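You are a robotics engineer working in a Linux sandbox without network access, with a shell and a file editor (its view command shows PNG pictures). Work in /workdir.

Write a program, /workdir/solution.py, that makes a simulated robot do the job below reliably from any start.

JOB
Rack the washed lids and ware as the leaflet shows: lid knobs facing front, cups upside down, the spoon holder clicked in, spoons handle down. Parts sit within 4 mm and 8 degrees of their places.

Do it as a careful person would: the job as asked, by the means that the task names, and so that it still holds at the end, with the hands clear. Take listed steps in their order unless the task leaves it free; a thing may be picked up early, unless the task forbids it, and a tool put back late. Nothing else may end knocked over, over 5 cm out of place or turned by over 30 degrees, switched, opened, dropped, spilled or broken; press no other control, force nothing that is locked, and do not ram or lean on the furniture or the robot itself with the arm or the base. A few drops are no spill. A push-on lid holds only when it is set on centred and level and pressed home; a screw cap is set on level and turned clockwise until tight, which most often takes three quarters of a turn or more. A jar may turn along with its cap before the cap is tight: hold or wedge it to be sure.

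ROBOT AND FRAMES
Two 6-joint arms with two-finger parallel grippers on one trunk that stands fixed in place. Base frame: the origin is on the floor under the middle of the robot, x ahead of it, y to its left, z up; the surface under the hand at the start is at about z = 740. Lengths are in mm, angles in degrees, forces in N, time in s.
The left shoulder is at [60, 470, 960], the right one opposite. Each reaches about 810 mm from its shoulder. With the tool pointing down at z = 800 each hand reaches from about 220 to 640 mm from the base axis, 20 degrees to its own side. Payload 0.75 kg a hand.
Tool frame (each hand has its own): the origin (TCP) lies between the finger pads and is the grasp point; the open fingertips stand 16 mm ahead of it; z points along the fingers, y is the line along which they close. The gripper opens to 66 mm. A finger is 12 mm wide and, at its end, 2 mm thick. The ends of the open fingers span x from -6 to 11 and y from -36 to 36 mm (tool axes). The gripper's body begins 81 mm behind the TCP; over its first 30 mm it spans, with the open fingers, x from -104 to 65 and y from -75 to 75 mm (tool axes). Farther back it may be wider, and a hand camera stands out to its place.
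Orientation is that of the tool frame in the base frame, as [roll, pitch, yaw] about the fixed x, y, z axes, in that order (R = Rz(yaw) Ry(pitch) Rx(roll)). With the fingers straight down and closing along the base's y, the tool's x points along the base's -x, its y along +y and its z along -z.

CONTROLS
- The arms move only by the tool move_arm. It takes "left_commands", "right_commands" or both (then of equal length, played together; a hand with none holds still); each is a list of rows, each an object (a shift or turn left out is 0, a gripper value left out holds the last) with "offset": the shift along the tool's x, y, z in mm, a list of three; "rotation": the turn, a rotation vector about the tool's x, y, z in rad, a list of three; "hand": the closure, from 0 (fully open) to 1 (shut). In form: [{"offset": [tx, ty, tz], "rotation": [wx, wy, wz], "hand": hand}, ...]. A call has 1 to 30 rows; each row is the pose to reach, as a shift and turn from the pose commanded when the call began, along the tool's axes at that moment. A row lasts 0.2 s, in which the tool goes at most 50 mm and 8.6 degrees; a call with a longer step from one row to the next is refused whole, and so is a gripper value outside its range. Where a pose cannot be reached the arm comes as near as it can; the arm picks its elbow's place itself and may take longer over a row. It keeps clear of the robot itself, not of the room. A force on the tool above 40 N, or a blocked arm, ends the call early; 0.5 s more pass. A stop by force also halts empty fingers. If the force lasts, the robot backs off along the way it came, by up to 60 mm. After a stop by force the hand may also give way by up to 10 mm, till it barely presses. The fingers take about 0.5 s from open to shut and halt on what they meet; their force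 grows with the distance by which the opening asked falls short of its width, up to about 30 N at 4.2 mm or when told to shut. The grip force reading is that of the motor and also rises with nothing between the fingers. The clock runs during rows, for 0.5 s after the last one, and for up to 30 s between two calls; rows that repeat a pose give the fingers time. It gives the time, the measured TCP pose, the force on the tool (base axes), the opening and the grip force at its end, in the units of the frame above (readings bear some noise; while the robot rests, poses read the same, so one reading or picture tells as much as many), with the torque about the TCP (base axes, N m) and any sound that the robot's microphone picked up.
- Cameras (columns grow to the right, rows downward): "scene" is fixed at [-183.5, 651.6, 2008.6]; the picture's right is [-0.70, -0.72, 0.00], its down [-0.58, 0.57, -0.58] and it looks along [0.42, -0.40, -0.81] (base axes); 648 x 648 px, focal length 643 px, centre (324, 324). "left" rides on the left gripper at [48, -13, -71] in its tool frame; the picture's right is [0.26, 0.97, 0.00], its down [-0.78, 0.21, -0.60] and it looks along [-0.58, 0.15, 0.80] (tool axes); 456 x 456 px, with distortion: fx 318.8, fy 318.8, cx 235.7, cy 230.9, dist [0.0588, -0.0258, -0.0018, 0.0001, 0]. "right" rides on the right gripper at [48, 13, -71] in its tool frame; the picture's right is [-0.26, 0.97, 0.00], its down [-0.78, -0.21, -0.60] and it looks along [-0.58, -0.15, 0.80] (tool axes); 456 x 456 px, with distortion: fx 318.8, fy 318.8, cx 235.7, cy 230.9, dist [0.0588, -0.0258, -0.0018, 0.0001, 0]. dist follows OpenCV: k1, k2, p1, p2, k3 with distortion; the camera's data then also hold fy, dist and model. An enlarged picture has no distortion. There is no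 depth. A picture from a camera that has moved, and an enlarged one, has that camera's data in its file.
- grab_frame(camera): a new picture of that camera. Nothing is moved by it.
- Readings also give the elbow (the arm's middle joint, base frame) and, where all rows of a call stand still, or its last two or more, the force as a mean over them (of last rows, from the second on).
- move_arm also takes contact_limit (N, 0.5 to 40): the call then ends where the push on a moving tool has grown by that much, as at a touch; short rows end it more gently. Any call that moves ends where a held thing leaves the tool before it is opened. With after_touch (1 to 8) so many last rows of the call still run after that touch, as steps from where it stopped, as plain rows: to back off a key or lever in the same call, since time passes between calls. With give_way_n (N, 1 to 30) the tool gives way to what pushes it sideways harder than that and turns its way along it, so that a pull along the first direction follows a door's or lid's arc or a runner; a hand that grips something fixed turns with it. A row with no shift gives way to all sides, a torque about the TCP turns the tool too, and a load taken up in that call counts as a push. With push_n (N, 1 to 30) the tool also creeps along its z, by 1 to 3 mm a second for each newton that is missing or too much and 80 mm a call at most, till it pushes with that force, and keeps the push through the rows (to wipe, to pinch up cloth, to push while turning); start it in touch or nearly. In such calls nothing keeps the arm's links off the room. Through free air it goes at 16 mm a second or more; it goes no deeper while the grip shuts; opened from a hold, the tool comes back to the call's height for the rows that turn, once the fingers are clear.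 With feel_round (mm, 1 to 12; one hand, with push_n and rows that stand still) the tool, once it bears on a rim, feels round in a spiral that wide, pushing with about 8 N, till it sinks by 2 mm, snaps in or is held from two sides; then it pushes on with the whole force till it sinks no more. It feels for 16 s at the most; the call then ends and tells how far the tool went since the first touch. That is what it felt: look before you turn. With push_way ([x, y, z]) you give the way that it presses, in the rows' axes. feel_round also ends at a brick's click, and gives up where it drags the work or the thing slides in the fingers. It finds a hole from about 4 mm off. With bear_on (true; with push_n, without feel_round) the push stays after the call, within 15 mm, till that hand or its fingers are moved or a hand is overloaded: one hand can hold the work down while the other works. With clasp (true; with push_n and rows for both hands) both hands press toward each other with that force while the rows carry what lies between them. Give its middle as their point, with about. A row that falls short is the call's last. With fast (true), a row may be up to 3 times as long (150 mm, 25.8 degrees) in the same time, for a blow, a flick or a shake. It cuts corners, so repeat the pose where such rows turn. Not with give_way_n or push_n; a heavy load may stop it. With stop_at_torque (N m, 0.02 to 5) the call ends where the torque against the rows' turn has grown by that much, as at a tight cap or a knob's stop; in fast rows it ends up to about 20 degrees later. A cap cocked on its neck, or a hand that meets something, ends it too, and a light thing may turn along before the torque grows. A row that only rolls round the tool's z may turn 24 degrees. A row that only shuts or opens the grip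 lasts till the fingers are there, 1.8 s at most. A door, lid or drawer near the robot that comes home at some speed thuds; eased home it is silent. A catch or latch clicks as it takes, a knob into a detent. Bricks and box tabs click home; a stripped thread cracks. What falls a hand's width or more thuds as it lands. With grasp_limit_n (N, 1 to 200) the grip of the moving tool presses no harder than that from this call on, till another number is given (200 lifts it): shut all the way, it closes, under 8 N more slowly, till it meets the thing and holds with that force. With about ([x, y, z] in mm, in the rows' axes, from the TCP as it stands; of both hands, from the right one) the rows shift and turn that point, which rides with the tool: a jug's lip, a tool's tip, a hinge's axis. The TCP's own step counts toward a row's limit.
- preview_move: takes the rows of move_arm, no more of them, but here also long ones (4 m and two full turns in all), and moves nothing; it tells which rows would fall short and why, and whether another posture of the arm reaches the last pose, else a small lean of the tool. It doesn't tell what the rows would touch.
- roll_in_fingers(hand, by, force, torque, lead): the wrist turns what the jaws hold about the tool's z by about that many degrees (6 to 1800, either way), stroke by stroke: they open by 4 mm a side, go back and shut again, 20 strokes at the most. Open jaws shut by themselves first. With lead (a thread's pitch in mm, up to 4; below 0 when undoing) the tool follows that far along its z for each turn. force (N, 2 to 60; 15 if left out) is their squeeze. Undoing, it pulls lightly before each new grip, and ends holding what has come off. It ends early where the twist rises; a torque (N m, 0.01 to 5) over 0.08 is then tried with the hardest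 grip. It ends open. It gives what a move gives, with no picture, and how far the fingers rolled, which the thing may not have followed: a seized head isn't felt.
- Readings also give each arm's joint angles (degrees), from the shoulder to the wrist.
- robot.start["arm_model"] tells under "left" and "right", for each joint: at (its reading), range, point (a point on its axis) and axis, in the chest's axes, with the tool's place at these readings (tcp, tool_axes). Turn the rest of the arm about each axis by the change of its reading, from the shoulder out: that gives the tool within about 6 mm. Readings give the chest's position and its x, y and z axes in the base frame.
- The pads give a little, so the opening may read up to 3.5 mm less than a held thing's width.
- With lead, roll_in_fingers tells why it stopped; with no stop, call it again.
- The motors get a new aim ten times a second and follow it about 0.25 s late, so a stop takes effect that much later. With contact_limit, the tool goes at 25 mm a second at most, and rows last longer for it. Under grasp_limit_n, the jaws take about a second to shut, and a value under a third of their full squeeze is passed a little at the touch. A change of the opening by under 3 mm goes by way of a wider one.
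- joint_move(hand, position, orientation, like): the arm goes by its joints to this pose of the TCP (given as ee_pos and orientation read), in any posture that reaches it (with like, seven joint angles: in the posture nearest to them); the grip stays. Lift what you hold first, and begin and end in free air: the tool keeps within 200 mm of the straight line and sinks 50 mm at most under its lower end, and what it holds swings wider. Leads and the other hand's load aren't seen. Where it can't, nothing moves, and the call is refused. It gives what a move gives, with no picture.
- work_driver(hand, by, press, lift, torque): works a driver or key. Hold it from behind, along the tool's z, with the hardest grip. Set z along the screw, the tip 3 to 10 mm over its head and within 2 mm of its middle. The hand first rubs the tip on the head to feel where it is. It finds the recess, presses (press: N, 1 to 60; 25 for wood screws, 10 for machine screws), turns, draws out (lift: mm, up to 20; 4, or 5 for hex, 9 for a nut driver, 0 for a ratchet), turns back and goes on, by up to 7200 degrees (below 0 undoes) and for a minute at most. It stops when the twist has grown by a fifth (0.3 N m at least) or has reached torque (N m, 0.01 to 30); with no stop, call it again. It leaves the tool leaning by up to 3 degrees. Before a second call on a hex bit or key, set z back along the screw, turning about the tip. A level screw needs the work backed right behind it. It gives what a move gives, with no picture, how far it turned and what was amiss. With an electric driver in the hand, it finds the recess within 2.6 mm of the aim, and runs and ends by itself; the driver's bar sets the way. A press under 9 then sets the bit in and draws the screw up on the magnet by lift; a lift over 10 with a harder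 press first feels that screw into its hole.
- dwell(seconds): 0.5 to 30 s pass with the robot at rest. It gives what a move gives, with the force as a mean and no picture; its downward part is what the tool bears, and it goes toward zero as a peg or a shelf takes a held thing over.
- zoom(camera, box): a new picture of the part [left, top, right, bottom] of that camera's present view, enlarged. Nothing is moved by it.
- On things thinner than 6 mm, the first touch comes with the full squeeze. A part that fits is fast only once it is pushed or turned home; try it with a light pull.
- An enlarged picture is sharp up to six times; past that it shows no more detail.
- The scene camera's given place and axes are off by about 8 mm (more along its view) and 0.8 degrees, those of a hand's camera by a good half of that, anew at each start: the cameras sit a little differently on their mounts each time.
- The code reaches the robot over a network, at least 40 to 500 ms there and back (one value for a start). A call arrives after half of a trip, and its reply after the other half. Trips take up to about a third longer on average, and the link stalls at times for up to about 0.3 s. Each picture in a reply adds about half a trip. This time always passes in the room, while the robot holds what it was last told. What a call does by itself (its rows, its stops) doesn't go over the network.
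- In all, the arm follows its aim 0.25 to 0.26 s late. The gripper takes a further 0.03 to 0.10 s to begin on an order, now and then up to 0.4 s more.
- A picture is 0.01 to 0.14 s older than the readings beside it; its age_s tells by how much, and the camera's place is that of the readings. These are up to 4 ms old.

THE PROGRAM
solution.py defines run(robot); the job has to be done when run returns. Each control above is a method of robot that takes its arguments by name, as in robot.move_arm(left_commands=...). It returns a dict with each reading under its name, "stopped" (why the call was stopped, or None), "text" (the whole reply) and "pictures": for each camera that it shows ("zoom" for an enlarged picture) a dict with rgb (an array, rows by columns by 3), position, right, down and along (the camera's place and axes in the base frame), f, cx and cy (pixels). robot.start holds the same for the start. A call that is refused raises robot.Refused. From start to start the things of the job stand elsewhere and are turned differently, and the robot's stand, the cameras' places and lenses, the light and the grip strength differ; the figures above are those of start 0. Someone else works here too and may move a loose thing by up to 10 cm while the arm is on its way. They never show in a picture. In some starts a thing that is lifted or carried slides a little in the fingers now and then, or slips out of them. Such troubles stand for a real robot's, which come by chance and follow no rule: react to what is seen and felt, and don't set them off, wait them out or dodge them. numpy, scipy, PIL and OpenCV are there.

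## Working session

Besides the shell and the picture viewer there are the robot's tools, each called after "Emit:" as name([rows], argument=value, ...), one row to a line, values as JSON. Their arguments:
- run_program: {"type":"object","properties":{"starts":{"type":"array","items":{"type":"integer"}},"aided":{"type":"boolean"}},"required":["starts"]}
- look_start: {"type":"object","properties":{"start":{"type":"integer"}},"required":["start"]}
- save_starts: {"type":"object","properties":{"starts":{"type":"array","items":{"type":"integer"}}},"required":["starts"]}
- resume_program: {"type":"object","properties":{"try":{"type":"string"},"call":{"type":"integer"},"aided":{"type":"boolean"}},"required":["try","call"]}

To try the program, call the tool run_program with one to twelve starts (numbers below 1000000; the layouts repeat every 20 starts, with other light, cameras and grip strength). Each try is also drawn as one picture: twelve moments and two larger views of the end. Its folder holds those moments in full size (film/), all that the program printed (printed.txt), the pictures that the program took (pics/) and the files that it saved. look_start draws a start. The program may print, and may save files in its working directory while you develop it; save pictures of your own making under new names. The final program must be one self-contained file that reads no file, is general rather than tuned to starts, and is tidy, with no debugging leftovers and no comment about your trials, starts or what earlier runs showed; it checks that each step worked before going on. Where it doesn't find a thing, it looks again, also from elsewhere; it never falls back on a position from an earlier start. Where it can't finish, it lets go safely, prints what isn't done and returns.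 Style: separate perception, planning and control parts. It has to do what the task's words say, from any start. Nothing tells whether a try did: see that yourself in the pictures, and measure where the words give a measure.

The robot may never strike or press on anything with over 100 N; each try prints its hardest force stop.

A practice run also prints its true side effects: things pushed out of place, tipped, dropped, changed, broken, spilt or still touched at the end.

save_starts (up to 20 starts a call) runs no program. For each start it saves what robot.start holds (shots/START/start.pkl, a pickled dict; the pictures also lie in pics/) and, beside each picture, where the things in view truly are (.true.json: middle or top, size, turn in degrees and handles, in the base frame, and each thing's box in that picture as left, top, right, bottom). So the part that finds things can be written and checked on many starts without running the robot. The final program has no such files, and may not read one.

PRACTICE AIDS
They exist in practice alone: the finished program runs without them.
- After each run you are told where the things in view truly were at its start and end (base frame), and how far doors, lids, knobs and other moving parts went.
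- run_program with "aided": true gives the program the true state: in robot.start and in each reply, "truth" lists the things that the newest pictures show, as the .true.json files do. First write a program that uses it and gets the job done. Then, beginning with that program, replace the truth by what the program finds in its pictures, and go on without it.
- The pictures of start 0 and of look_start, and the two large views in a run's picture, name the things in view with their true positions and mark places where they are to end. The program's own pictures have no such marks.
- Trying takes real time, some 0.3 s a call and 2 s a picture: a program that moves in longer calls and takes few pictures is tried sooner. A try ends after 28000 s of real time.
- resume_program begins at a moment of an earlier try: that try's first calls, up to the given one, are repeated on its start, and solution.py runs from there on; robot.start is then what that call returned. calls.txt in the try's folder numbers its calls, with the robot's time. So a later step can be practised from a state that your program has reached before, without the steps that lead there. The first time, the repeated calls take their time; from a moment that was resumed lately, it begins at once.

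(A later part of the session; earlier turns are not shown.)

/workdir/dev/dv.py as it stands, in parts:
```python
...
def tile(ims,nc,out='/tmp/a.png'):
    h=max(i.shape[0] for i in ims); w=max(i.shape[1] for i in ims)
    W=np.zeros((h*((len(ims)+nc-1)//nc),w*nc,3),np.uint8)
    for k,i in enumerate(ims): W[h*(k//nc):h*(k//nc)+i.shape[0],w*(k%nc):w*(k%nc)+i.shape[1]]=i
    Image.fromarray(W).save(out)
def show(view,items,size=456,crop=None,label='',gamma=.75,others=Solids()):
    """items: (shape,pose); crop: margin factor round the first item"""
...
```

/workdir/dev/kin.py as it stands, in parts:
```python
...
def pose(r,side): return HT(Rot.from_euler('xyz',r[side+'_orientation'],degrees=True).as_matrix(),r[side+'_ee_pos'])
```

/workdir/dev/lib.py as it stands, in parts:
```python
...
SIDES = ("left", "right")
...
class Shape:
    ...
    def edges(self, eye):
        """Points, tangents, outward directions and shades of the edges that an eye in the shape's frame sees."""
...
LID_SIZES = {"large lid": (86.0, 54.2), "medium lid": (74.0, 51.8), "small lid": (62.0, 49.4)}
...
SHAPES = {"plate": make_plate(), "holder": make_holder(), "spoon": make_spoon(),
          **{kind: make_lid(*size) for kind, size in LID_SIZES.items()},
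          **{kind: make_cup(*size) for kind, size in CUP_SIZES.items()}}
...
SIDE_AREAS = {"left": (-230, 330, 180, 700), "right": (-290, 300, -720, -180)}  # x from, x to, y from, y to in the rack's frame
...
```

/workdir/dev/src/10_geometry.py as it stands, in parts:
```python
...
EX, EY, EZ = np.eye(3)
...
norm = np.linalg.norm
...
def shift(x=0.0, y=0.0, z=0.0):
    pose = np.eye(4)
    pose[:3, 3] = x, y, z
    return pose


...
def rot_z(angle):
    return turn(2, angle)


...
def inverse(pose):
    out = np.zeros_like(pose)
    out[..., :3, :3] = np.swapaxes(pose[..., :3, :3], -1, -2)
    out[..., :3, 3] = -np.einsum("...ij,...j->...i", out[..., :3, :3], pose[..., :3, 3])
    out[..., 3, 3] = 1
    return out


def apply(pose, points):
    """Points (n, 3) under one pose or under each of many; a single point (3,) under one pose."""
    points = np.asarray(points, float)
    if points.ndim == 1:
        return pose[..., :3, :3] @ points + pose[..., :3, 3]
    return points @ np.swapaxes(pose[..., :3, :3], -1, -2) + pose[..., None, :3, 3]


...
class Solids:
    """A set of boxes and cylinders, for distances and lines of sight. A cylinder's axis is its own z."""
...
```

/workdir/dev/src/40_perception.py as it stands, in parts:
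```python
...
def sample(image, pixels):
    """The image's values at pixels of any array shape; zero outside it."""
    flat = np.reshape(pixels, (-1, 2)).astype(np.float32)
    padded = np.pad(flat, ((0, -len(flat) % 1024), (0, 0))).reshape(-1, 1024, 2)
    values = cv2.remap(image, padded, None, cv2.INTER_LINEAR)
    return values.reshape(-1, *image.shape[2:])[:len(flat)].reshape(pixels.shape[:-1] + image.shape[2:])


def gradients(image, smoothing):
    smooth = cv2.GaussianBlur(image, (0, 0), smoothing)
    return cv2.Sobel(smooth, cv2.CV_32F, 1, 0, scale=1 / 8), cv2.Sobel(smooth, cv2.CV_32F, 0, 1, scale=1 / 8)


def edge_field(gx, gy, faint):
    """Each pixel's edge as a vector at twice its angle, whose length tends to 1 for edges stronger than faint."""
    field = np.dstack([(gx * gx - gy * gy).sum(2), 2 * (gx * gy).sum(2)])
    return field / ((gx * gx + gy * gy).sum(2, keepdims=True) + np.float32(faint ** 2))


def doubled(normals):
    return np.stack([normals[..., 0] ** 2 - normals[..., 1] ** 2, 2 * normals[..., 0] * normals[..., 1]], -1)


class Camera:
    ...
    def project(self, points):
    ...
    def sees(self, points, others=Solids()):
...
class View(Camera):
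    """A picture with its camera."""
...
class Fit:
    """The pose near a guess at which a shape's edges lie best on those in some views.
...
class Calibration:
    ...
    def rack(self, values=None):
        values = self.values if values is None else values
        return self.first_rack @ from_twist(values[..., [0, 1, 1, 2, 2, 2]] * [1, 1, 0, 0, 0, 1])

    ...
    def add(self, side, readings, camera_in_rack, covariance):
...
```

```bash
cd /workdir/dev; cat src/70_job.py; echo ------; cat dbg.py; echo ------; cat e2.py; echo -----; cat dv.py; echo ----; cat build.sh; cat ../shots/0/pics/000_scene.true.json | head -c 3000
```

```text
# ======================================================================================================================
# The job
# ======================================================================================================================

RACK_POINTS = grid([-110, 0, 125], [-150, -50, 50, 150], [35])
SIDE_AREAS = {"left": (-230, 330, 180, 700), "right": (-290, 300, -720, -180)}  # x from, x to, y from, y to in the rack's frame


def other(side):
    return SIDES[1 - SIDES.index(side)]


class Cell:
    """The robot in its room: moves that keep clear of things, and looks at them."""

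    def __init__(self, robot):
        self.calibration, self.room = Calibration(), Room()
        self.arms = {side: Arm(robot, side, self.calibration) for side in SIDES}
        self.cameras = Cameras(robot, self.calibration, self.arms)

    def obstacles(self, side):
        partner = self.arms[other(side)]
        return self.room.on_the_way() + partner.body.solids(partner.joints).grown(8)

    def go(self, side, joints, margin=16.0):
        arm = self.arms[side]
        if travel_length(arm.joints, joints) > 10:
            corners = plan_path(arm.body, arm.joints, joints, self.obstacles(side), margin)
            if corners is None:
                raise Setback(f"the {side} arm finds no free way")
            arm.travel(corners)

    def rest(self, side, points):
        """Draws an arm back to where it hides least of some points from the scene camera."""
        arm, postures = self.arms[side], rest_postures(side)
        hidden = [arm.body.solids(joints).grown(15).hide(self.cameras.scene_pose[:3, 3], points).mean() for joints in postures]
        self.go(side, postures[np.argmin(hidden + travel_length(arm.joints, postures) / 20000)])

    def find_rack(self):
        """Gives the rack a first rough place, from the scene camera or else from a hand."""
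        region = grid(range(300, 700, 60), range(-400, 300, 60), [30])
        for side in SIDES:
            self.rest(side, region)
        for name in ("scene",) + SIDES:
            if name != "scene":
                postures, _ = viewpoints(self.arms[name].body, region.mean(0), [480], [60, 75])
                self.go(name, postures[np.nanargmin(strain(postures))], 40.0)
            view = self.cameras.take(name, region if name == "scene" else None, 40)
            guesses = [shift(x, y) for x, y in grid([430, 550], [-260, -130, 0, 130])]
            found = [align_rack(guess, view, 110 / norm(guess[:3, 3] - view.eye) / DEG, range(-9, 10, 3)) for guess in guesses]
            pose = max(found, key=lambda pair: pair[0])[1]
            way = pose[:3, 3] - view.eye
            pose = shift(*(view.eye - way * view.eye[2] / way[2])) @ rot_z(heading(pose))
            fit = sight_rack(pose, view, 1.5 if name == "scene" else 8.0)
            if fit.support > 0.55 and fit.seen > 0.3:
                self.calibration.first_rack = self.room.rack = pose
                return
            if name != "scene":
                self.rest(name, region)
        raise Setback("the rack was not found")

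    def calibrate(self, side):
        """Looks at the rack from many sides till the arm's errors are known."""
        arm, calibration = self.arms[side], self.calibration
        postures, _ = viewpoints(arm.body, apply(self.room.rack, [10, 20, 30]), [290, 370], [32, 48, 64, 80], [-100, -50, 0, 50, 100])
        postures = postures[strain(postures) < 0.5]
        postures = postures[np.random.default_rng(0).permutation(len(postures))[:160]]
        sightings = 0
        for _ in range(16):
            margin = 38.0 if sightings < 2 else 20.0
            obstacles = self.obstacles(side)
            for index in telling_postures(calibration, side, postures, arm.joints):
                camera = Camera(self.cameras.lenses[side], arm.body.tool(postures[index]) @ camera_mount(side),
                                ROBOT_TABLE + hand_solids(arm.width).moved(arm.body.tool(postures[index])))
                if camera.sees(apply(self.room.rack, RACK_POINTS)).mean() > 0.65 and arm.body.gap(postures[index], obstacles) > margin:
                    break
            else:
                break
            self.go(side, postures[index], margin)
            postures = np.delete(postures, index, 0)
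            view = self.cameras.take(side)
            fit = sight_rack(self.room.rack, view, np.clip(2.5 * calibration.doubt(side, arm.readings), 1.0, 15.0))
            if fit.support > 0.58:
                calibration.add(side, arm.readings, inverse(fit.pose) @ view.pose, fit.covariance)
                self.room.rack = calibration.rack()
                sightings += 1
            if sightings >= 9:
                return
        if sightings < 5:
            raise Setback(f"the {side} hand does not see the rack well enough")

    def calibrate_scene_camera(self):
        view = self.cameras.take("scene", apply(self.room.rack, RACK_POINTS), 40)
        fit = sight_rack(self.room.rack, view, 3.0)
        self.cameras.scene_trusted = fit.support > 0.55 and fit.seen > 0.3
        if self.cameras.scene_trusted:
            self.cameras.scene_pose = self.room.rack @ inverse(fit.pose) @ view.pose

    def overlook(self, side, points, distances, count, avoid=()):
        """Views of some points from an arm's camera, each from as new a direction as can be."""
        arm, target, views = self.arms[side], points.mean(0), []
        postures, eyes = viewpoints(arm.body, target, distances, [42, 54, 66, 78], [-35, 0, 35])
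        ways, earlier = unit(eyes - target), [unit(view.eye - target) for view in avoid]
        for _ in range(count):
            likeness = np.max([ways @ way for way in earlier], 0) if earlier else 0.0
            costs = strain(postures) + travel_length(arm.joints, postures) / 4000 + 2.5 * np.maximum(likeness, 0.8) - 0.8 * ways[:, 2]
            obstacles = self.obstacles(side)
            index = next((i for i in np.argsort(costs) if arm.body.gap(postures[i], obstacles) > 22), None)
            if index is None:
                break
            self.go(side, postures[index])
            views.append(self.cameras.take(side))
            earlier.append(ways[index])
        return views

    def survey_views(self, side):
        x0, x1, y0, y1 = SIDE_AREAS[side]
        points = apply(self.room.rack, grid(np.linspace(x0, x1, 5), np.linspace(y0, y1, 5), [30]))
        self.rest(side, points)
        views = [self.cameras.take("scene", points, 10)] if self.cameras.scene_trusted else []
        for part in (points[:15], points[10:]):
            views += self.overlook(side, part, [340, 400], 2)
        return views
------

import pickle, time, traceback
np.set_printoptions(precision=2,suppress=True,linewidth=220)
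LOG=[]; TRUTH={}
def slim(view):
    return dict(pic=dict(rgb=view.rgb.astype(np.uint8),f=view.focal,cx=view.centre[0]+.5,cy=view.centre[1]+.5,dist=view.lens),pose=view.pose,blockers=(view.blockers.poses,view.blockers.halves,view.blockers.rounds))
VIEWS=[]
def vid(view):
    if not hasattr(view,'id'): view.id=len(VIEWS); VIEWS.append(slim(view))
    return view.id
_take=Cameras.take
def take(self,name,*a,**k):
    v=_take(self,name,*a,**k); vid(v); VIEWS[-1]['name']=name; return v
Cameras.take=take
_fit=Fit.__init__
def fit_init(self,shape,guess,spread,views,others=Solids(),pivot=None,search=True):
    _fit(self,shape,guess,spread,views,others,pivot,search)
    kind=[k for k,s in SHAPES.items() if s is shape]; kind=kind[0] if kind else 'rack'
    LOG.append(dict(kind=kind,guess=guess,spread=spread,views=[vid(v) for v in views],others=(others.poses,others.halves,others.rounds),pivot=pivot,search=search,pose=self.pose,support=self.support,seen=self.seen))
    if not QUIET[0]: print('  fit#%d'%(len(LOG)-1),kind,'v',LOG[-1]['views'],'sup %.2f'%self.support,np.array(self.supports),'seen %.1f'%self.seen,'tw',self.twist,'sd',np.sqrt(np.diag(self.covariance)))
QUIET=[False]
Fit.__init__=fit_init
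def dump(**k): pickle.dump(dict(views=VIEWS,fits=LOG,**k),open('log.pkl','wb'))
------

def run(robot):
    cell=Cell(robot); S={}
    try:
        QUIET[0]=True
        cell.find_rack(); print('rack',cell.room.rack[:3,3],heading(cell.room.rack),LOG[-1]['support'],len(LOG))
        for side in SIDES:
            cell.calibrate(side); cell.rest(side,apply(cell.room.rack,RACK_POINTS))
        C=cell.calibration
        print('sup',np.array([l['support'] for l in LOG])); print('mis',np.array(C.misfits)); print('rack',cell.room.rack[:3,3],heading(cell.room.rack),C.values[3:6]); print('sd',np.sqrt(np.diag(C.covariance))[[18,19,20,36,37,38]])
        cell.calibrate_scene_camera(); print('scene',LOG[-1]['support'],LOG[-1]['seen'])
        for side in SIDES:
            S[side]=[vid(v) for v in cell.survey_views(side)]; cell.rest(side,apply(cell.room.rack,RACK_POINTS))
        print('cpu',time.process_time())
    except Exception: traceback.print_exc()
    dump(S=S,rack=cell.room.rack,cal=(C.values,C.first_rack))
-----
from lib import *
import pickle, json, time, sys, glob
from PIL import Image
np.set_printoptions(precision=2,suppress=True,linewidth=200)
def tile(ims,nc,out='/tmp/a.png'):
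    h=max(i.shape[0] for i in ims); w=max(i.shape[1] for i in ims)
    W=np.zeros((h*((len(ims)+nc-1)//nc),w*nc,3),np.uint8)
    for k,i in enumerate(ims): W[h*(k//nc):h*(k//nc)+i.shape[0],w*(k%nc):w*(k%nc)+i.shape[1]]=i
    Image.fromarray(W).save(out)
def show(view,items,size=456,crop=None,label='',gamma=.75,others=Solids()):
    """items: (shape,pose); crop: margin factor round the first item"""
    pts=[]
    for shape,pose in items:
        o=Outline(shape,pose,view,others)
        if len(o): pts.append((o.trace(pose)[0],o.match(pose,.9*max(1.5,.8*o.scale))[3]))
    n=view.rgb.shape[0]; c=np.array([n/2,n/2]); h=n/2
    if crop and pts: lo,hi=pts[0][0].min(0),pts[0][0].max(0); c=(lo+hi)/2; h=min(max((hi-lo).max()/2*crop,20),n/2); c=np.clip(c,h,n-h)
    s=size/2/h; sg=-1 if view.pose[2,1]>0 else 1; s*=sg; M=np.array([[s,0,size/2-s*c[0]],[0,s,size/2-s*c[1]]])
    im=cv2.warpAffine((255*(view.rgb/255)**gamma).astype(np.uint8),M,(size,size),flags=cv2.INTER_CUBIC)
    for u,f in pts:
        for q,ok in zip(u@M[:,:2].T+M[:,2],f): cv2.circle(im,tuple(np.round(q*16).astype(int)),14,(0,255,0) if ok else (255,0,0),-1,cv2.LINE_AA,4)
    cv2.putText(im,label,(2,12),0,.45,(255,255,0),1,cv2.LINE_AA); return im
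def rd(r,side):
    q=r[side+'_joint angles']; s=MIRROR[side]; return np.array([s*q[0],q[1],q[3],s*q[4],q[5],s*q[6]])
def pic_joints(pic,side,near): return nearest_joints(inverse(shoulder_pose(side))@camera_pose(pic)@inverse(camera_mount(side)),near)
----
#!/bin/bash
# build.sh [extra files]: sources (+ development files) -> solution.py
cd /workdir/dev; cat src/*.py > lib.py; cat lib.py "$@" > ../solution.py; python3 -c "import ast;ast.parse(open('/workdir/solution.py').read())"
{"time_s": 0.0, "things": [{"name": "draining rack", "centre": [464.0, 62.0, 786.0], "size": [380.0, 300.0, 93.0], "yaw": -89.0, "tilt": 0, "foot_top_z": [740.0, 833.0], "box": [211, 261, 414, 385]}, {"name": "side plate", "centre": [603.0, -280.0, 752.0], "size": [176.0, 176.0, 16.0], "yaw": -91.0, "tilt": 0, "foot_top_z": [744.0, 760.0], "box": [338, 197, 404, 247]}, {"name": "large pot lid", "centre": [578.0, 380.0, 771.0], "size": [172.0, 172.0, 54.0], "yaw": -89.0, "tilt": 0, "foot_top_z": [744.0, 798.0], "handles": [[578.0, 380.0, 790.0]], "box": [137, 346, 214, 413]}, {"name": "medium pot lid", "centre": [390.0, 367.0, 770.0], "size": [148.0, 148.0, 52.0], "yaw": -89.0, "tilt": 0, "foot_top_z": [744.0, 796.0], "handles": [[390.0, 367.0, 788.0]], "box": [199, 399, 265, 462]}, {"name": "small pot lid", "centre": [377.0, 534.0, 769.0], "size": [124.0, 124.0, 49.0], "yaw": -89.0, "tilt": 0, "foot_top_z": [744.0, 793.0], "handles": [[377.0, 534.0, 786.0]], "box": [143, 457, 204, 517]}, {"name": "tea tumbler", "centre": [751.0, 474.0, 782.0], "size": [62.0, 62.0, 85.0], "yaw": -30.0, "tilt": 0, "foot_top_z": [740.0, 825.0], "box": [78, 330, 113, 370]}, {"name": "tea tumbler", "centre": [551.0, 563.0, 786.0], "size": [62.0, 62.0, 85.0], "yaw": -89.0, "tilt": 0, "foot_top_z": [744.0, 829.0], "box":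 [92, 412, 129, 453]}, {"name": "tea tumbler", "centre": [482.0, 506.0, 786.0], "size": [62.0, 62.0, 85.0], "yaw": -89.0, "tilt": 0, "foot_top_z": [744.0, 829.0], "box": [135, 416, 170, 457]}, {"name": "chutney bowl", "centre": [434.0, -424.0, 761.0], "size": [58.0, 58.0, 34.0], "yaw": -33.0, "tilt": 0, "foot_top_z": [744.0, 778.0], "box": [443, 215, 465, 238]}, {"name": "chutney bowl", "centre": [442.0, -543.0, 757.0], "size": [58.0, 58.0, 34.0], "yaw": 129.0, "tilt": 0, "foot_top_z": [740.0, 774.0], "box": [468, 192, 491, 215]}, {"name": "dessert spoon", "centre": [367.0, -262.0, 754.0], "size": [141.0, 27.0, 6.0], "yaw": -91.0, "tilt": 0, "foot_top_z": [751.0, 757.0], "box": [414, 258, 454, 290]}, {"name": "dessert spoon", "centre": [410.0, -263.0, 754.0], "size": [141.0, 27.0, 6.0], "yaw": -91.0, "tilt": 0, "foot_top_z": [751.0, 757.0], "box": [401, 249, 441, 280]}, {"name": "dessert spoon", "centre": [453.0, -264.0, 754.0], "size": [141.0, 27.0, 6.0], "yaw": -91.0, "tilt": 0, "foot_top_z": [751.0, 757.0], "box": [389, 240, 428, 270]}, {"name": "dessert spoon", "centre": [496.0, -265.0, 754.0], "size": [141.0, 27.0, 6.0], "yaw": -91.0, "tilt": 0, "foot_top_z": [751.0, 757.0], "box": [376, 236, 415, 261]}, {"name": "spoon holder", "centre": [603.0, -446.0, 777.0], "size": [141.0, 27.0, 66.0], "yaw": -1.0, "tilt": 0, "foot_top_z": [744.0, 810.0], "box": [394, 163, 414, 185]}, {"name": "orange tray", "centre": [515.0, -344.0, 747.0], "size": [330.0, 370.0, 14.0], "yaw": -91.0, "tilt": 0, "foot_top_z": [740.0, 754.0], "box": [331, 166, 503, 302]}]}
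```

View /workdir/start0/pics/000_scene.png

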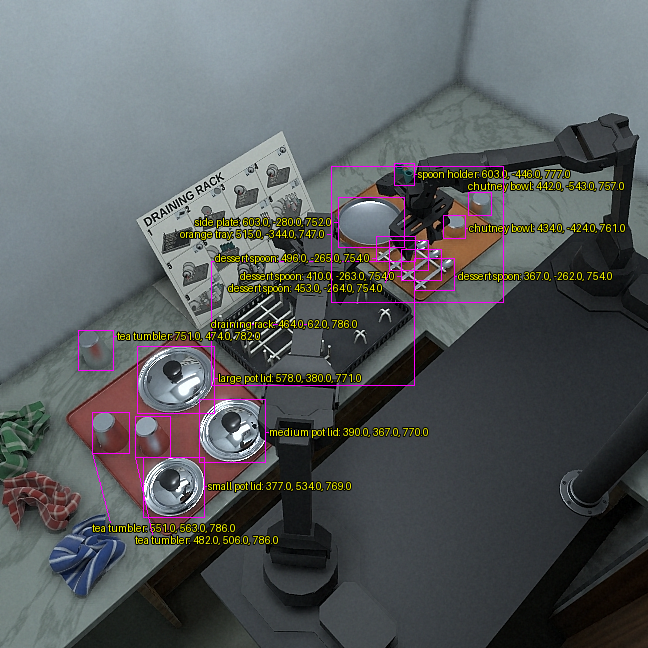

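```bash
cd /workdir/dev; cat >> dv.py <<'EOF'
KIND={'side plate':'plate','large pot lid':'large lid','medium pot lid':'medium lid','small pot lid':'small lid','tea tumbler':'tumbler','chutney bowl':'bowl','dessert spoon':'spoon','spoon holder':'holder'}
def mkview(v): return View(v['pic'],v['pose'],Solids(*v['blockers']))
def load(run):
    L=pickle.load(open(glob.glob('../runs/%s*/log.pkl'%run)[0],'rb')); L['start']=int(glob.glob('../runs/%s*/log.pkl'%run)[0].split('start')[1].split('/')[0]); return L
def truth(start,rack=None):
    T=json.load(open('/workdir/shots/%d/pics/000_scene.true.json'%(start%20)))['things']
    r=[t for t in T if t['name']=='draining rack'][0]; R=shift(r['centre'][0],r['centre'][1])@rot_z(r['yaw']+90)
    M=np.eye(4) if rack is None else rack@inverse(R); out=[]
    for t in T:
        if t['name'] in KIND:
            k=KIND[t['name']]; z=t['foot_top_z'][0]-740 if k!='spoon' else t['centre'][2]-740
            out.append((k,M@shift(t['centre'][0],t['centre'][1],z)@rot_z(t['yaw'])))
    return out,M@R
EOF
cat > s1.py <<'EOF'
from dv import *
L=load(sys.argv[1]); T,_=truth(L['start'],L['rack']); ims=[]
for side in SIDES:
    for i in L['S'][side]:
        v=mkview(L['views'][i]); ims.append(show(v,[(SHAPES[k],p) for k,p in T] if len(sys.argv)>2 else [],size=400,label=str(i)))
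tile(ims,5)
EOF
python3 s1.py 010_start65
```

```text
(no output)
```

View /tmp/a.png

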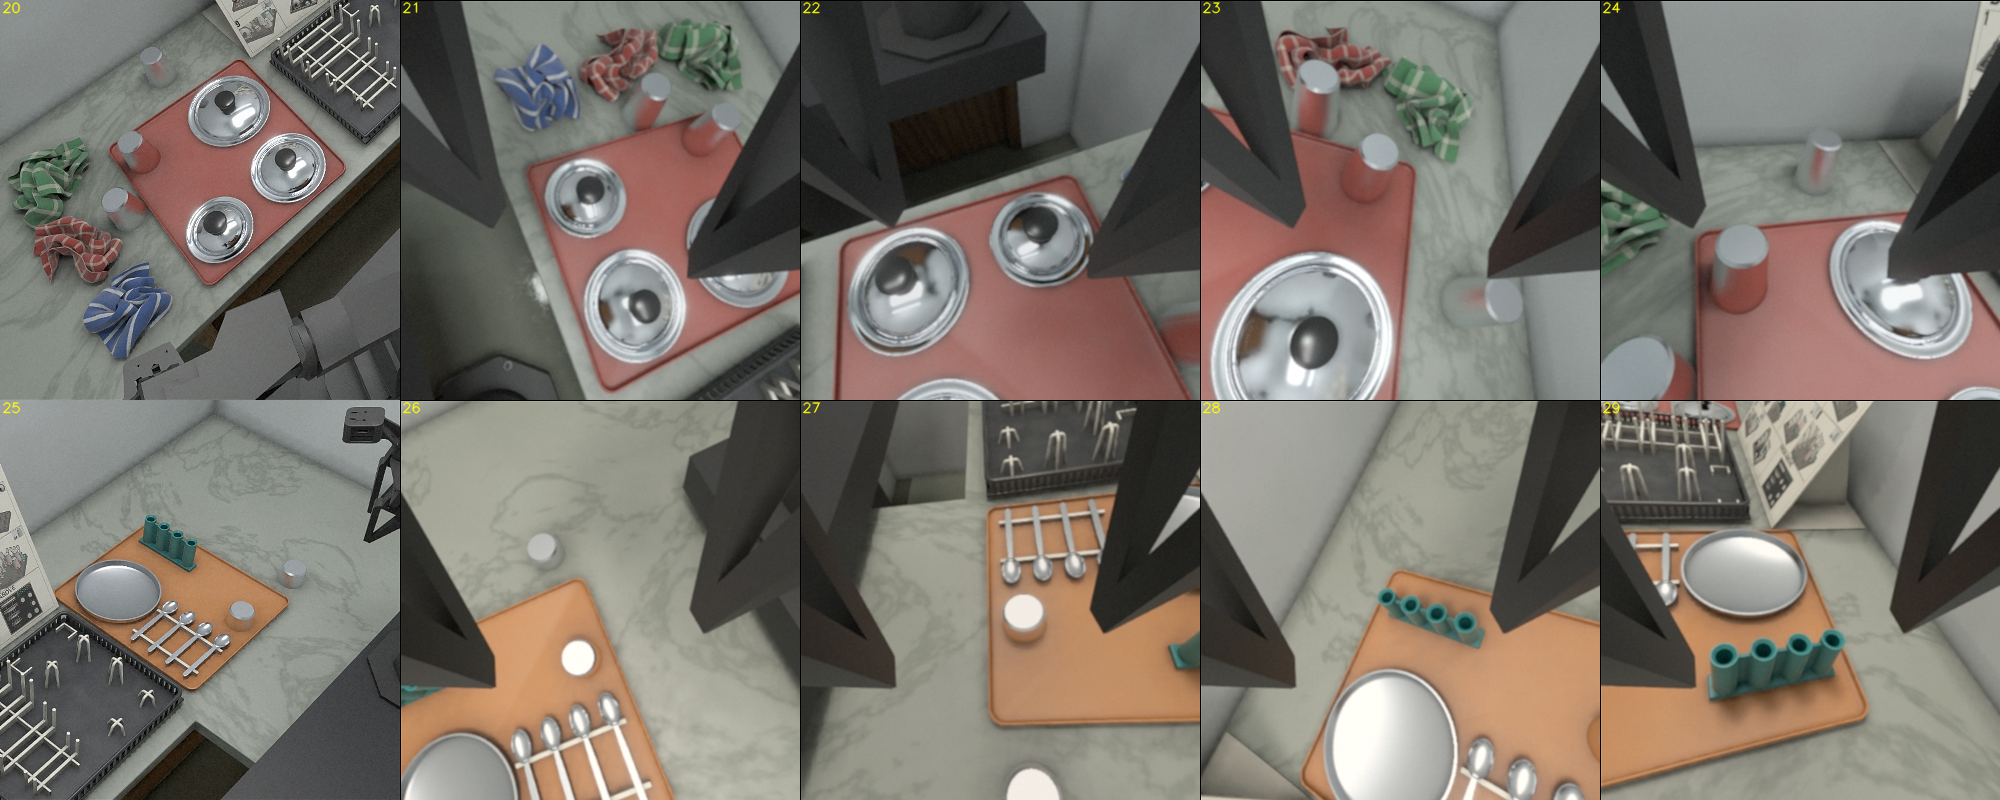

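```bash
cd /workdir/dev; python3 s1.py 010_start65 1
```

```text
(no output)
```

View /tmp/a.png

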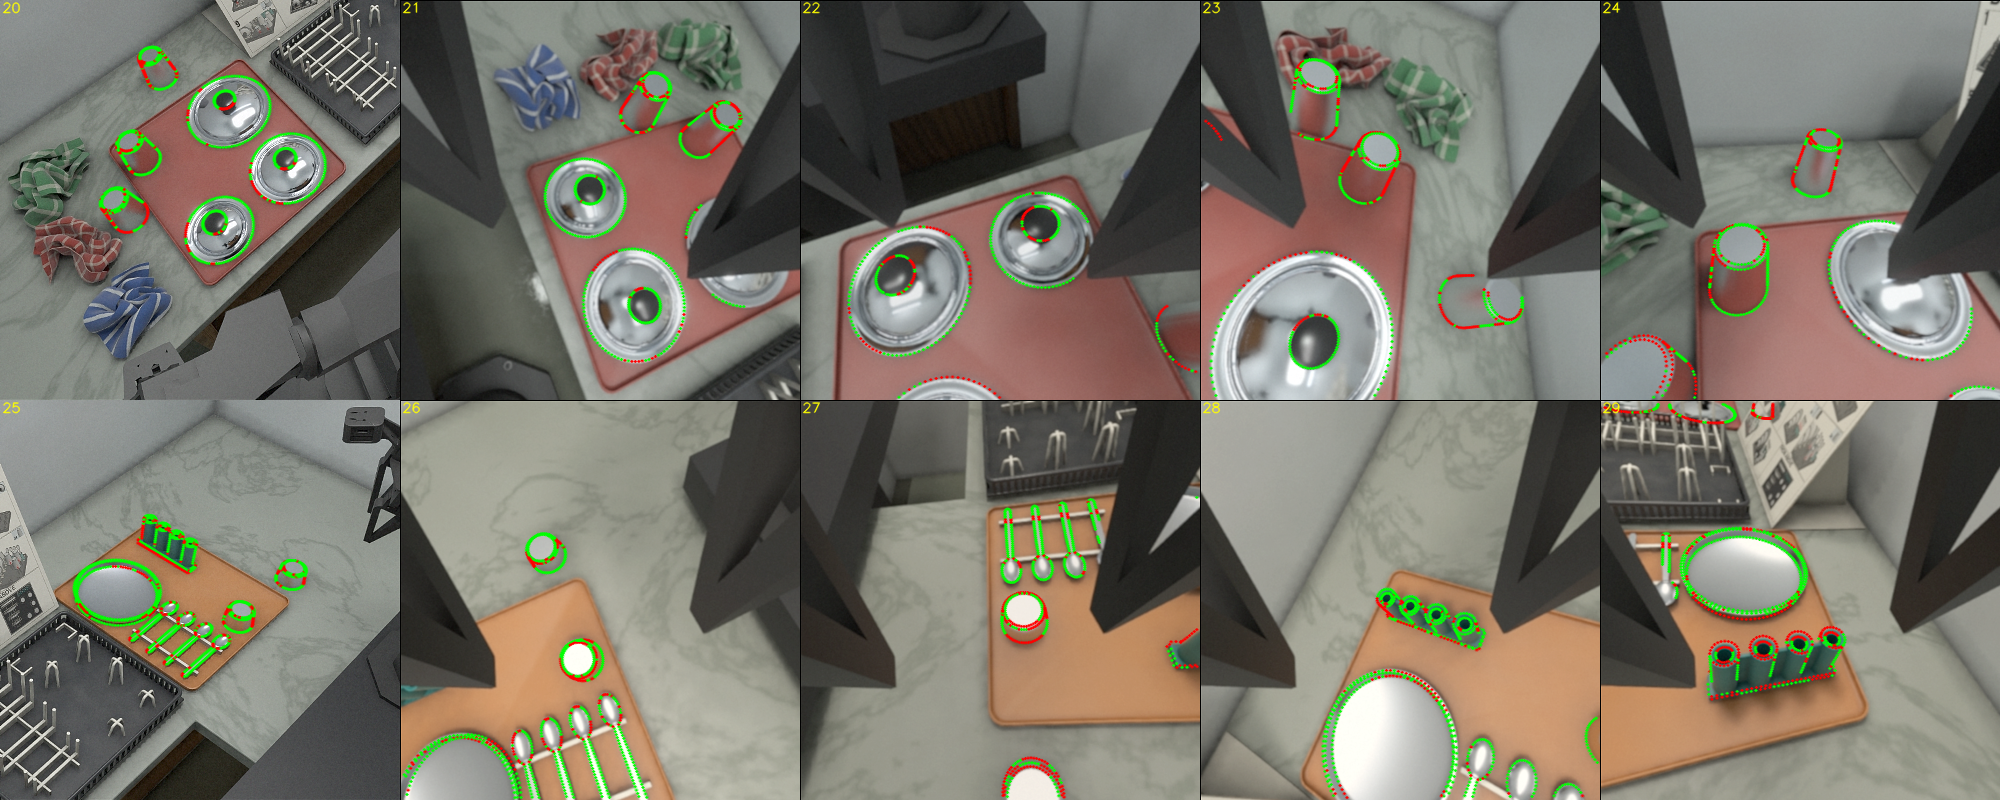

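```bash
cd /workdir/dev; cat > d1.py <<'EOF'
from dv import *
MARK_LEVELS = {"plate": (15,), "holder": (64,), "spoon": (0,), "tumbler": (84,), "bowl": (33,),
               **{kind: (5, height - 6) for kind, (_, height) in LID_SIZES.items()}}
HEADINGS = {"holder": range(0, 180, 4), "spoon": range(0, 360, 4)}
class Chart:
    """The edges that some views show on level planes over an area: the pose of its corner, and its size."""
    PITCH = 1.25
    def __init__(self, views, corner, size):
        self.views, self.corner = views, corner
        self.spots = np.stack(np.meshgrid(*(np.arange(0, n, self.PITCH) for n in size)), -1)
    def layer(self, height):
        points = apply(self.corner, np.dstack([self.spots, np.full(self.spots.shape[:2], height)]))
        total, count = 0.0, 0.6
        for view in self.views:
            coarse = points[::5, ::5]
            seen = cv2.resize(view.sees(coarse.reshape(-1, 3)).reshape(coarse.shape[:2]).astype(np.float32), points.shape[1::-1])
            seen = cv2.erode(seen, np.ones((5, 5)))[..., None]
            scale = self.PITCH * view.focal / norm(points.mean((0, 1)) - view.eye)
            total = total + seen * edge_field(*gradients(sample(view.rgb, view.project(points)), 0.8), 1.5 * view.faint * scale)
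            count = count + seen
        return cv2.GaussianBlur(np.float32(total / count), (0, 0), 1.0)
    def candidates(self, kind, foot, count):
        points, tangents, _, _ = SHAPES[kind].edges(1e4 * EZ + 1)
        layers = [(self.layer(foot + level), abs(points[:, 2] - level) < 4) for level in MARK_LEVELS[kind]]
        half = int(norm(points[:, :2], axis=1).max() / self.PITCH) + 2
        best, headings = np.zeros((2,) + self.spots.shape[:2], np.float32)
        for angle in HEADINGS.get(kind, [0]):
            scores = 0
            for field, chosen in layers:
                columns, rows = np.round(apply(rot_z(angle), points[chosen])[:, :2] / self.PITCH).astype(int).T + half
                kernel = np.zeros((2 * half + 1, 2 * half + 1, 2), np.float32)
                np.add.at(kernel, (rows, columns), -doubled(apply(rot_z(angle), tangents[chosen])) / chosen.sum() / len(layers))
                scores = scores + sum(cv2.filter2D(field[..., k], -1, kernel[..., k], borderType=cv2.BORDER_CONSTANT) for k in (0, 1))
            headings[scores > best] = angle
            best = np.maximum(best, scores)
        peaks = np.argwhere((best == ndimage.maximum_filter(best, 17)) & (best > 0))
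        peaks = peaks[np.argsort(-best[tuple(peaks.T)])[:count]]
        return [(best[r,c],self.corner @ shift(*self.spots[r, c], foot) @ rot_z(headings[r, c])) for r, c in peaks]
WARE={'left':{'large lid':1,'medium lid':1,'small lid':1,'tumbler':3},'right':{'plate':1,'holder':1,'spoon':4,'bowl':2}}
for run in sys.argv[1:]:
    L=load(run); T,_=truth(L['start'],L['rack']); print(run)
    for side in SIDES:
        views=[mkview(L['views'][i]) for i in L['S'][side]]
        x0,x1,y0,y1=SIDE_AREAS[side]
        ch=Chart(views,L['rack']@shift(x0-60,y0-40),(x1-x0+100,y1-y0+80))
        for kind,n in WARE[side].items():
            t=time.time(); C=ch.candidates(kind,{'spoon':14,'tumbler':2,'bowl':2}.get(kind,4),n+3); t1=time.time()-t; s=''
            for sc,p in C:
                f=Fit(SHAPES[kind],p,[4,4,2.5,.3,.3,3 if kind in HEADINGS else 0],views,search=False)
                d=min(((f.pose[:3,3]-q[:3,3]) for k,q in T if k==kind),key=norm)
                s+=' | %.2f %.2f %.1f %s'%(sc,f.support,f.seen,np.round(d,1) if norm(d)<10 else 'X')
            print('  %-10s %.1fs %.1fs'%(kind,t1,time.time()-t-t1),s)
EOF
python3 d1.py 009 010_start65 010_start2 010_start9 010_start31 010_start15 010_start38
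```

```text
009
  large lid  0.8s 0.2s  | 0.68 0.95 3.4 [-1.1 -0.7 -0.6] | 0.30 0.44 3.1 X | 0.29 0.38 1.9 X | 0.20 0.26 3.1 X
  medium lid 0.7s 0.2s  | 0.56 0.90 3.4 X | 0.52 0.93 1.8 [-0.7 -1.5 -0.5] | 0.35 0.48 3.1 X | 0.25 0.34 3.1 X
  small lid  0.8s 0.2s  | 0.64 0.95 3.1 [-1.1 -0.1  0.9] | 0.44 0.87 1.8 X | 0.39 0.71 3.4 X | 0.18 0.23 2.6 X
  tumbler    0.3s 0.4s  | 0.66 0.87 4.2 [-0.9  0.1  0.2] | 0.52 0.91 2.7 [-0.8 -0.5 -0.3] | 0.26 0.44 2.1 X | 0.25 0.72 2.7 [-0.  -0.7 -1.2] | 0.24 0.29 3.1 X | 0.22 0.29 3.5 X
  plate      0.4s 0.4s  | 0.72 0.91 2.9 [ 1. -2. -0.] | 0.25 0.38 2.9 X | 0.18 0.24 3.6 X | 0.18 0.31 2.9 X
  holder     1.3s 0.5s  | 0.58 0.91 4.0 [ 1.6 -2.2 -0.1] | 0.46 0.69 4.0 X | 0.45 0.69 3.9 X | 0.32 0.49 4.0 X
  spoon      2.5s 0.2s  | 0.62 0.93 3.1 [ 1.5 -1.1  1.4] | 0.61 0.91 3.0 [ 1.6 -1.2  0.8] | 0.59 0.91 2.8 [ 1.4 -1.2  1.6] | 0.50 0.86 1.9 [ 1.  -1.2  1.8] | 0.46 0.68 2.9 X | 0.46 0.65 3.0 X | 0.42 0.58 2.8 X
  bowl       0.4s 0.3s  | 0.75 0.77 4.4 [ 1.  -2.4 -0.9] | 0.46 0.73 2.2 [-0.7  0.9  3.1] | 0.23 0.46 2.0 X | 0.21 0.31 1.6 X | 0.21 0.28 2.3 X
010_start65
  large lid  0.8s 0.2s  | 0.65 0.95 2.5 [ 0.4 -1.4 -0.5] | 0.38 0.46 3.0 X | 0.32 0.43 2.9 X | 0.20 0.21 2.9 X
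  medium lid 0.7s 0.2s  | 0.66 0.94 3.1 [ 0.3 -1.7 -0.3] | 0.56 0.92 2.3 X | 0.35 0.49 2.9 X | 0.24 0.35 2.9 X
  small lid  0.7s 0.2s  | 0.64 0.92 2.9 [ 0.  -0.9  0.2] | 0.56 0.90 3.0 X | 0.41 0.66 2.3 X | 0.25 0.46 2.4 X
  tumbler    0.3s 0.3s  | 0.46 0.75 4.0 [ 0.2 -1.  -0.1] | 0.43 0.76 3.6 [ 0.4 -1.2  0.6] | 0.27 0.68 2.7 [-1.  -1.9  0.5] | 0.21 0.39 1.2 X | 0.20 0.26 3.0 X | 0.20 0.31 2.6 X
  plate      0.4s 0.3s  | 0.68 0.93 3.2 [-0.3 -2.   0.1] | 0.26 0.37 2.9 X | 0.21 0.33 3.0 X | 0.17 0.23 3.4 X
  holder     1.3s 0.4s  | 0.57 0.90 3.1 [-0.1 -1.7 -0.4] | 0.43 0.65 3.0 X | 0.41 0.66 3.0 X | 0.28 0.46 2.9 X
  spoon      2.4s 0.2s  | 0.58 0.88 2.9 [-0.  -1.   1.2] | 0.57 0.89 2.9 [-0.1 -1.5  1.8] | 0.56 0.87 3.0 [-0.  -1.6  1.6] | 0.54 0.87 3.1 [-0.1 -1.8  1.5] | 0.44 0.69 3.0 X | 0.43 0.69 3.0 X | 0.41 0.55 3.8 X
  bowl       0.4s 0.2s  | 0.71 0.77 3.1 [-0.5 -2.2 -0.9] | 0.42 0.76 2.5 [-0.5 -1.5 -0.1] | 0.23 0.46 2.0 X | 0.22 0.33 2.6 X | 0.21 0.29 2.7 X
010_start2
  large lid  0.8s 0.2s  | 0.68 0.92 3.1 [ 0.5 -0.3 -0.8] | 0.36 0.47 3.1 X | 0.30 0.40 3.2 X | 0.17 0.21 3.2 X
  medium lid 0.7s 0.2s  | 0.67 0.93 3.1 [-0.1 -0.2 -0.7] | 0.54 0.88 3.2 X | 0.37 0.44 3.2 X | 0.18 0.37 3.1 X
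  small lid  0.7s 0.2s  | 0.67 0.94 3.2 [ 0.5 -0.  -0.2] | 0.54 0.82 3.0 X | 0.33 0.64 3.3 X | 0.19 0.32 3.1 X
  tumbler    0.4s 0.4s  | 0.51 0.77 3.4 [ 1.4 -0.5 -0.5] | 0.48 0.82 2.8 [ 1.3  0.1 -0.7] | 0.31 0.72 3.8 [ 0.3  0.  -0.8] | 0.19 0.28 3.0 X | 0.19 0.28 3.0 X | 0.19 0.26 3.1 X
  plate      0.4s 0.4s  | 0.73 0.87 3.1 [-1.1 -1.1  0.3] | 0.22 0.39 2.1 X | 0.19 0.26 3.3 X | 0.19 0.26 3.0 X
  holder     1.3s 0.4s  | 0.57 0.93 3.0 [-0.6 -1.4  0.2] | 0.44 0.64 3.2 X | 0.44 0.72 2.8 X | 0.31 0.40 3.5 X
  spoon      2.3s 0.2s  | 0.61 0.93 2.9 [-1.2 -1.1  2.2] | 0.56 0.95 2.3 [-1.2 -1.   1.6] | 0.53 0.90 1.8 [-1.3 -1.   1.8] | 0.52 0.94 1.6 [-1.6 -1.4  2.6] | 0.45 0.73 2.5 X | 0.45 0.62 2.8 X | 0.44 0.65 2.0 X
  bowl       0.4s 0.3s  | 0.75 0.84 3.5 [-1.  -1.4 -0.5] | 0.53 0.81 2.3 [-0.7 -1.8 -0. ] | 0.26 0.46 1.0 X | 0.24 0.41 2.4 X | 0.24 0.40 2.5 X
010_start9
  large lid  0.8s 0.2s  | 0.66 0.91 3.1 [-0.4 -1.8  0.3] | 0.39 0.42 3.2 X | 0.32 0.42 3.2 X | 0.18 0.26 3.1 X
  medium lid 0.7s 0.2s  | 0.67 0.92 3.1 [-0.3 -2.   0.3] | 0.55 0.89 3.1 X | 0.38 0.49 3.1 X | 0.20 0.35 3.0 X
  small lid  0.8s 0.2s  | 0.67 0.94 3.0 [-0.2 -1.7  0.4] | 0.55 0.85 3.0 X | 0.39 0.65 3.1 X | 0.18 0.33 2.8 X
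  tumbler    0.4s 0.4s  | 0.61 0.80 4.0 [-0.2 -0.9  0.1] | 0.50 0.85 2.8 [-0.2 -1.7 -0. ] | 0.22 0.31 3.0 X | 0.21 0.20 2.9 X | 0.20 0.35 2.4 X | 0.19 0.73 3.1 [-0.1 -1.6 -0.1]
  plate      0.4s 0.3s  | 0.73 0.88 3.1 [-0.6 -2.7  0.1] | 0.27 0.38 2.7 X | 0.21 0.29 3.4 X | 0.20 0.27 2.8 X
  holder     1.3s 0.5s  | 0.59 0.92 4.1 [-1.2 -2.6 -0.1] | 0.45 0.64 4.4 X | 0.44 0.70 4.0 X | 0.31 0.45 4.4 X
  spoon      2.2s 0.2s  | 0.60 0.94 3.0 [-0.6 -1.9  1.6] | 0.58 0.95 2.9 [-0.6 -1.5  1.8] | 0.53 0.76 2.4 [-0.4 -6.2  1.4] | 0.52 0.79 2.3 [-0.6 -5.4  1.8] | 0.45 0.55 2.7 X | 0.44 0.60 2.8 X | 0.43 0.58 2.2 X
  bowl       0.4s 0.3s  | 0.72 0.83 3.8 [-0.3 -1.6 -0.7] | 0.70 0.78 3.0 [-1.1 -1.9 -0.9] | 0.26 0.36 3.1 X | 0.25 0.37 2.3 X | 0.24 0.31 3.2 X
010_start31
  large lid  0.7s 0.2s  | 0.69 0.90 3.5 [-0.7 -0.9 -0.3] | 0.38 0.46 2.9 X | 0.32 0.37 3.2 X | 0.19 0.37 2.7 X
  medium lid 0.7s 0.2s  | 0.66 0.93 3.1 [ 0.2 -1.3  0.4] | 0.56 0.88 3.7 X | 0.37 0.45 3.2 X | 0.19 0.21 2.9 X
  small lid  0.7s 0.2s  | 0.66 0.93 3.1 [-0.4 -1.3  0.5] | 0.56 0.84 3.0 X | 0.38 0.69 3.9 X | 0.18 0.24 2.9 X
  tumbler    0.4s 0.3s  | 0.61 0.78 3.8 [ 0.2 -0.3 -0. ] | 0.50 0.77 3.3 [ 0.2 -0.4  0. ] | 0.45 0.75 3.0 [-0.2 -0.5 -0.1] | 0.24 0.42 2.1 X | 0.21 0.27 3.0 X | 0.21 0.35 2.0 X
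  plate      0.4s 0.3s  | 0.71 0.85 2.9 [ 0.  -1.3 -0.2] | 0.26 0.33 2.7 X | 0.22 0.26 2.8 X | 0.18 0.22 2.7 X
  holder     1.3s 0.5s  | 0.53 0.93 3.0 [ 0.3 -1.7 -0.8] | 0.41 0.68 3.0 X | 0.41 0.70 2.9 X | 0.29 0.42 3.4 X
  spoon      2.4s 0.2s  | 0.61 0.93 3.0 [ 0.2 -1.   1.4] | 0.60 0.94 2.8 [ 0.2 -0.9  1.3] | 0.59 0.92 3.0 [ 0.2 -0.9  1.4] | 0.53 0.95 1.9 [ 0.3 -1.1  1.5] | 0.45 0.57 2.6 X | 0.44 0.66 2.8 X | 0.44 0.46 2.8 X
  bowl       0.4s 0.3s  | 0.71 0.73 3.2 [ 0.2 -1.3 -1.4] | 0.41 0.74 3.2 [ 0.3 -1.5 -1.1] | 0.26 0.34 3.1 X | 0.24 0.30 3.1 X | 0.23 0.28 2.9 X
010_start15
  large lid  0.8s 0.2s  | 0.60 0.88 3.0 [-3.  -1.3 -0.4] | 0.33 0.43 3.7 X | 0.27 0.51 3.3 X | 0.19 0.32 3.3 X
  medium lid 0.8s 0.2s  | 0.58 0.82 3.5 [-2.9 -2.6 -0. ] | 0.49 0.86 2.9 X | 0.36 0.50 3.3 X | 0.19 0.33 3.4 X
  small lid  0.8s 0.2s  | 0.63 0.92 3.4 [-3.8 -2.3  0. ] | 0.46 0.81 3.6 X | 0.34 0.70 3.0 X | 0.18 0.46 3.0 X
  tumbler    0.4s 0.4s  | 0.55 0.73 2.8 [-3.9 -1.4 -0.5] | 0.41 0.74 2.8 [-3.6 -0.5 -0.9] | 0.40 0.81 2.6 [-3.5 -0.7 -0.4] | 0.21 0.35 3.0 X | 0.18 0.38 2.3 X | 0.17 0.29 3.5 X
  plate      0.4s 0.4s  | 0.71 0.90 3.8 [ 1.3 -1.1 -0.6] | 0.28 0.33 3.4 X | 0.20 0.27 3.2 X | 0.17 0.22 3.2 X
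  holder     1.4s 0.5s  | 0.59 0.91 3.3 [ 3.  -2.4 -0.7] | 0.43 0.66 3.0 X | 0.42 0.62 3.4 X | 0.28 0.47 3.0 X
  spoon      2.4s 0.3s  | 0.57 0.90 3.8 [ 1.  -2.5  2.3] | 0.56 0.89 3.6 [ 0.7 -2.4  2.3] | 0.56 0.91 3.6 [ 1.1 -2.7  2.3] | 0.56 0.93 3.0 [ 1.3 -3.   2.3] | 0.43 0.56 3.7 X | 0.43 0.58 2.7 X | 0.42 0.62 3.9 X
  bowl       0.4s 0.3s  | 0.66 0.84 2.6 [ 2.3 -3.   0.1] | 0.62 0.80 3.0 [ 1.7 -3.1  0.2] | 0.22 0.27 3.2 X | 0.20 0.28 3.9 X | 0.19 0.23 3.7 X
010_start38
  large lid  0.8s 0.2s  | 0.68 0.95 2.7 [-1.  -0.  -1.1] | 0.37 0.43 2.6 X | 0.31 0.43 3.1 X | 0.27 0.32 2.6 X
  medium lid 0.8s 0.2s  | 0.65 0.98 2.6 [-1.8 -1.1 -0.4] | 0.61 0.93 2.7 X | 0.34 0.44 3.0 X | 0.23 0.28 3.1 X
  small lid  0.9s 0.3s  | 0.62 0.90 3.0 [-2.7 -0.5  1.1] | 0.56 0.88 2.5 X | 0.42 0.68 2.8 X | 0.25 0.32 3.0 X
  tumbler    0.4s 0.4s  | 0.63 0.86 4.3 [-2.7  0.9  0. ] | 0.62 0.83 4.2 [-2.6  0.9 -0.3] | 0.42 0.76 4.0 [-1.5  1.  -0.5] | 0.28 0.29 2.3 X | 0.23 0.35 1.4 X | 0.23 0.22 2.4 X
  plate      0.5s 0.4s  | 0.73 0.90 2.9 [ 1.4 -0.8 -0.2] | 0.27 0.38 3.2 X | 0.19 0.40 2.9 X | 0.19 0.27 3.3 X
  holder     1.5s 0.5s  | 0.59 0.89 3.5 [ 2.9 -1.  -1. ] | 0.48 0.65 3.6 X | 0.44 0.66 3.2 X | 0.34 0.47 3.7 X
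  spoon      2.4s 0.2s  | 0.61 0.90 3.0 [ 1.1 -2.3  2.1] | 0.61 0.91 3.9 [ 1.1 -1.3  1.7] | 0.60 0.88 3.0 [ 1.1 -2.4  2.2] | 0.60 0.89 3.2 [ 1.  -1.1  1.6] | 0.49 0.65 2.9 X | 0.47 0.59 3.0 X | 0.47 0.62 3.2 X
  bowl       0.4s 0.3s  | 0.71 0.83 3.1 [ 2.6 -1.9 -0.9] | 0.55 0.72 3.0 [ 2.9 -3.1 -0.6] | 0.25 0.33 3.2 X | 0.24 0.36 3.0 X | 0.22 0.28 3.2 X
```

```bash
cd /workdir; head -5 runs/009_start0/calls.txt | cut -c1-250; tail -2 runs/009_start0/calls.txt | cut -c1-250; ls runs/009_start0; python3 - <<'EOF'
import pickle
s=pickle.load(open('/workdir/shots/0/start.pkl','rb')); print({k:(v if k not in('pictures','text','arm_model') else '...') for k,v in s.items()})
EOF
cat dev/m2.py | head -30
```

```text
1 0.9 s joint_move
2 5.4 s move_arm
3 6.3 s joint_move
4 9.8 s move_arm
5 10.0 s zoom
71 214.5 s grab_frame
72 218.8 s move_arm
calls.txt
film
film.png
log.pkl
pics
printed.txt
solution.py
{'stopped': None, 'text': '...', 'time': 0.0, 'left_ee_pos': [315.5, 158.7, 1066.4], 'left_orientation': [179.4, -0.5, 179.8], 'left_ft_force': [1.1, -0.1, -1.0], 'left_moment': [0.06, 0.01, 0.0], 'left_width': 65.9, 'left_gripper_force': 0.0, 'left_joint angles': [50.6, 9.0, 0.0, 77.3, 0.0, 94.4, 50.3], 'left_elbow': [127.0, 388.0, 1247.0], 'right_ee_pos': [331.1, -121.6, 992.9], 'right_orientation': [-179.3, -0.5, -179.8], 'right_ft_force': [0.0, -0.7, -0.2], 'right_moment': [-0.03, 0.03, 0.02], 'right_width': 65.9, 'right_gripper_force': 0.0, 'right_joint angles': [52.1, 17.4, 0.0, 79.5, 0.0, 84.0, 51.9], 'right_elbow': [150.1, -354.1, 1229.0], 'chest position': [-0.2, 0.0, 960.0], 'chest axes': [[1.0, 0.0, 0.0], [0.0, 1.0, 0.0], [0.0, 0.0, 1.0]], 'pictures': '...', 'arm_model': '...'}
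from k1 import *
CAL,_,_=pickle.load(open('cal.pkl','rb'))
def tool(st,s,T,near):
    c=CAL[st][s]; return CAL[st]['true']@inv(CAL[st]['rack'])@c['B']@fk(s,ik(s,T,near,-5)+c['o'])
def calview(l,st=0):
    v=View(l['pic']); s=l['cam']; c=CAL[st][s]; v.tool=tool(st,s,v.T0@inv(c['X0']),joints(l['state'],s)); v.T=v.tool@c['X']; return v
if __name__=='__main__':
    ns={}; exec(open('src/10_geometry.py').read()+open('src/20_robot.py').read(),ns)
    a=np.array([20,10,70,30,60,-40.]); print(abs(ns['shift'](60,-470,960)@ns['tool_pose'](a)-fk('right',a)).max(), ns['solve_joints'](ns['tool_pose'](a)), ns['gravity_torques'](a)-torques('right',a))
    L=pickle.load(open('/workdir/runs/006_start0/log.pkl','rb')); ims=[]
    for i in(30,33,35,37,39,42):
        v=calview(L[i+1]); o=L[i]['other']; T=tool(0,'right',pose(o,'right'),joints(o,'right'))
        B=np.vstack([ns['finger_balls'](o['right_width']),ns['hand_balls']('right')]); P=app(T,B[:,:3]); u=v.proj(P); z=app(inv(v.T),P)[:,2]
        im=cv2.resize((255*(v.rgb/255.)**.6).astype(np.uint8),None,fx=1.4,fy=1.4)
        for q,r in zip(u,B[:,3]*v.f/z): cv2.circle(im,tuple(np.round(q*1.4*16).astype(int)),int(r*1.4*16),(255,0,0),1,cv2.LINE_AA,4)
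        ims.append(im[::-1,::-1]); print(o['right_width'])
    tile(ims,3,'/tmp/a.png')
```

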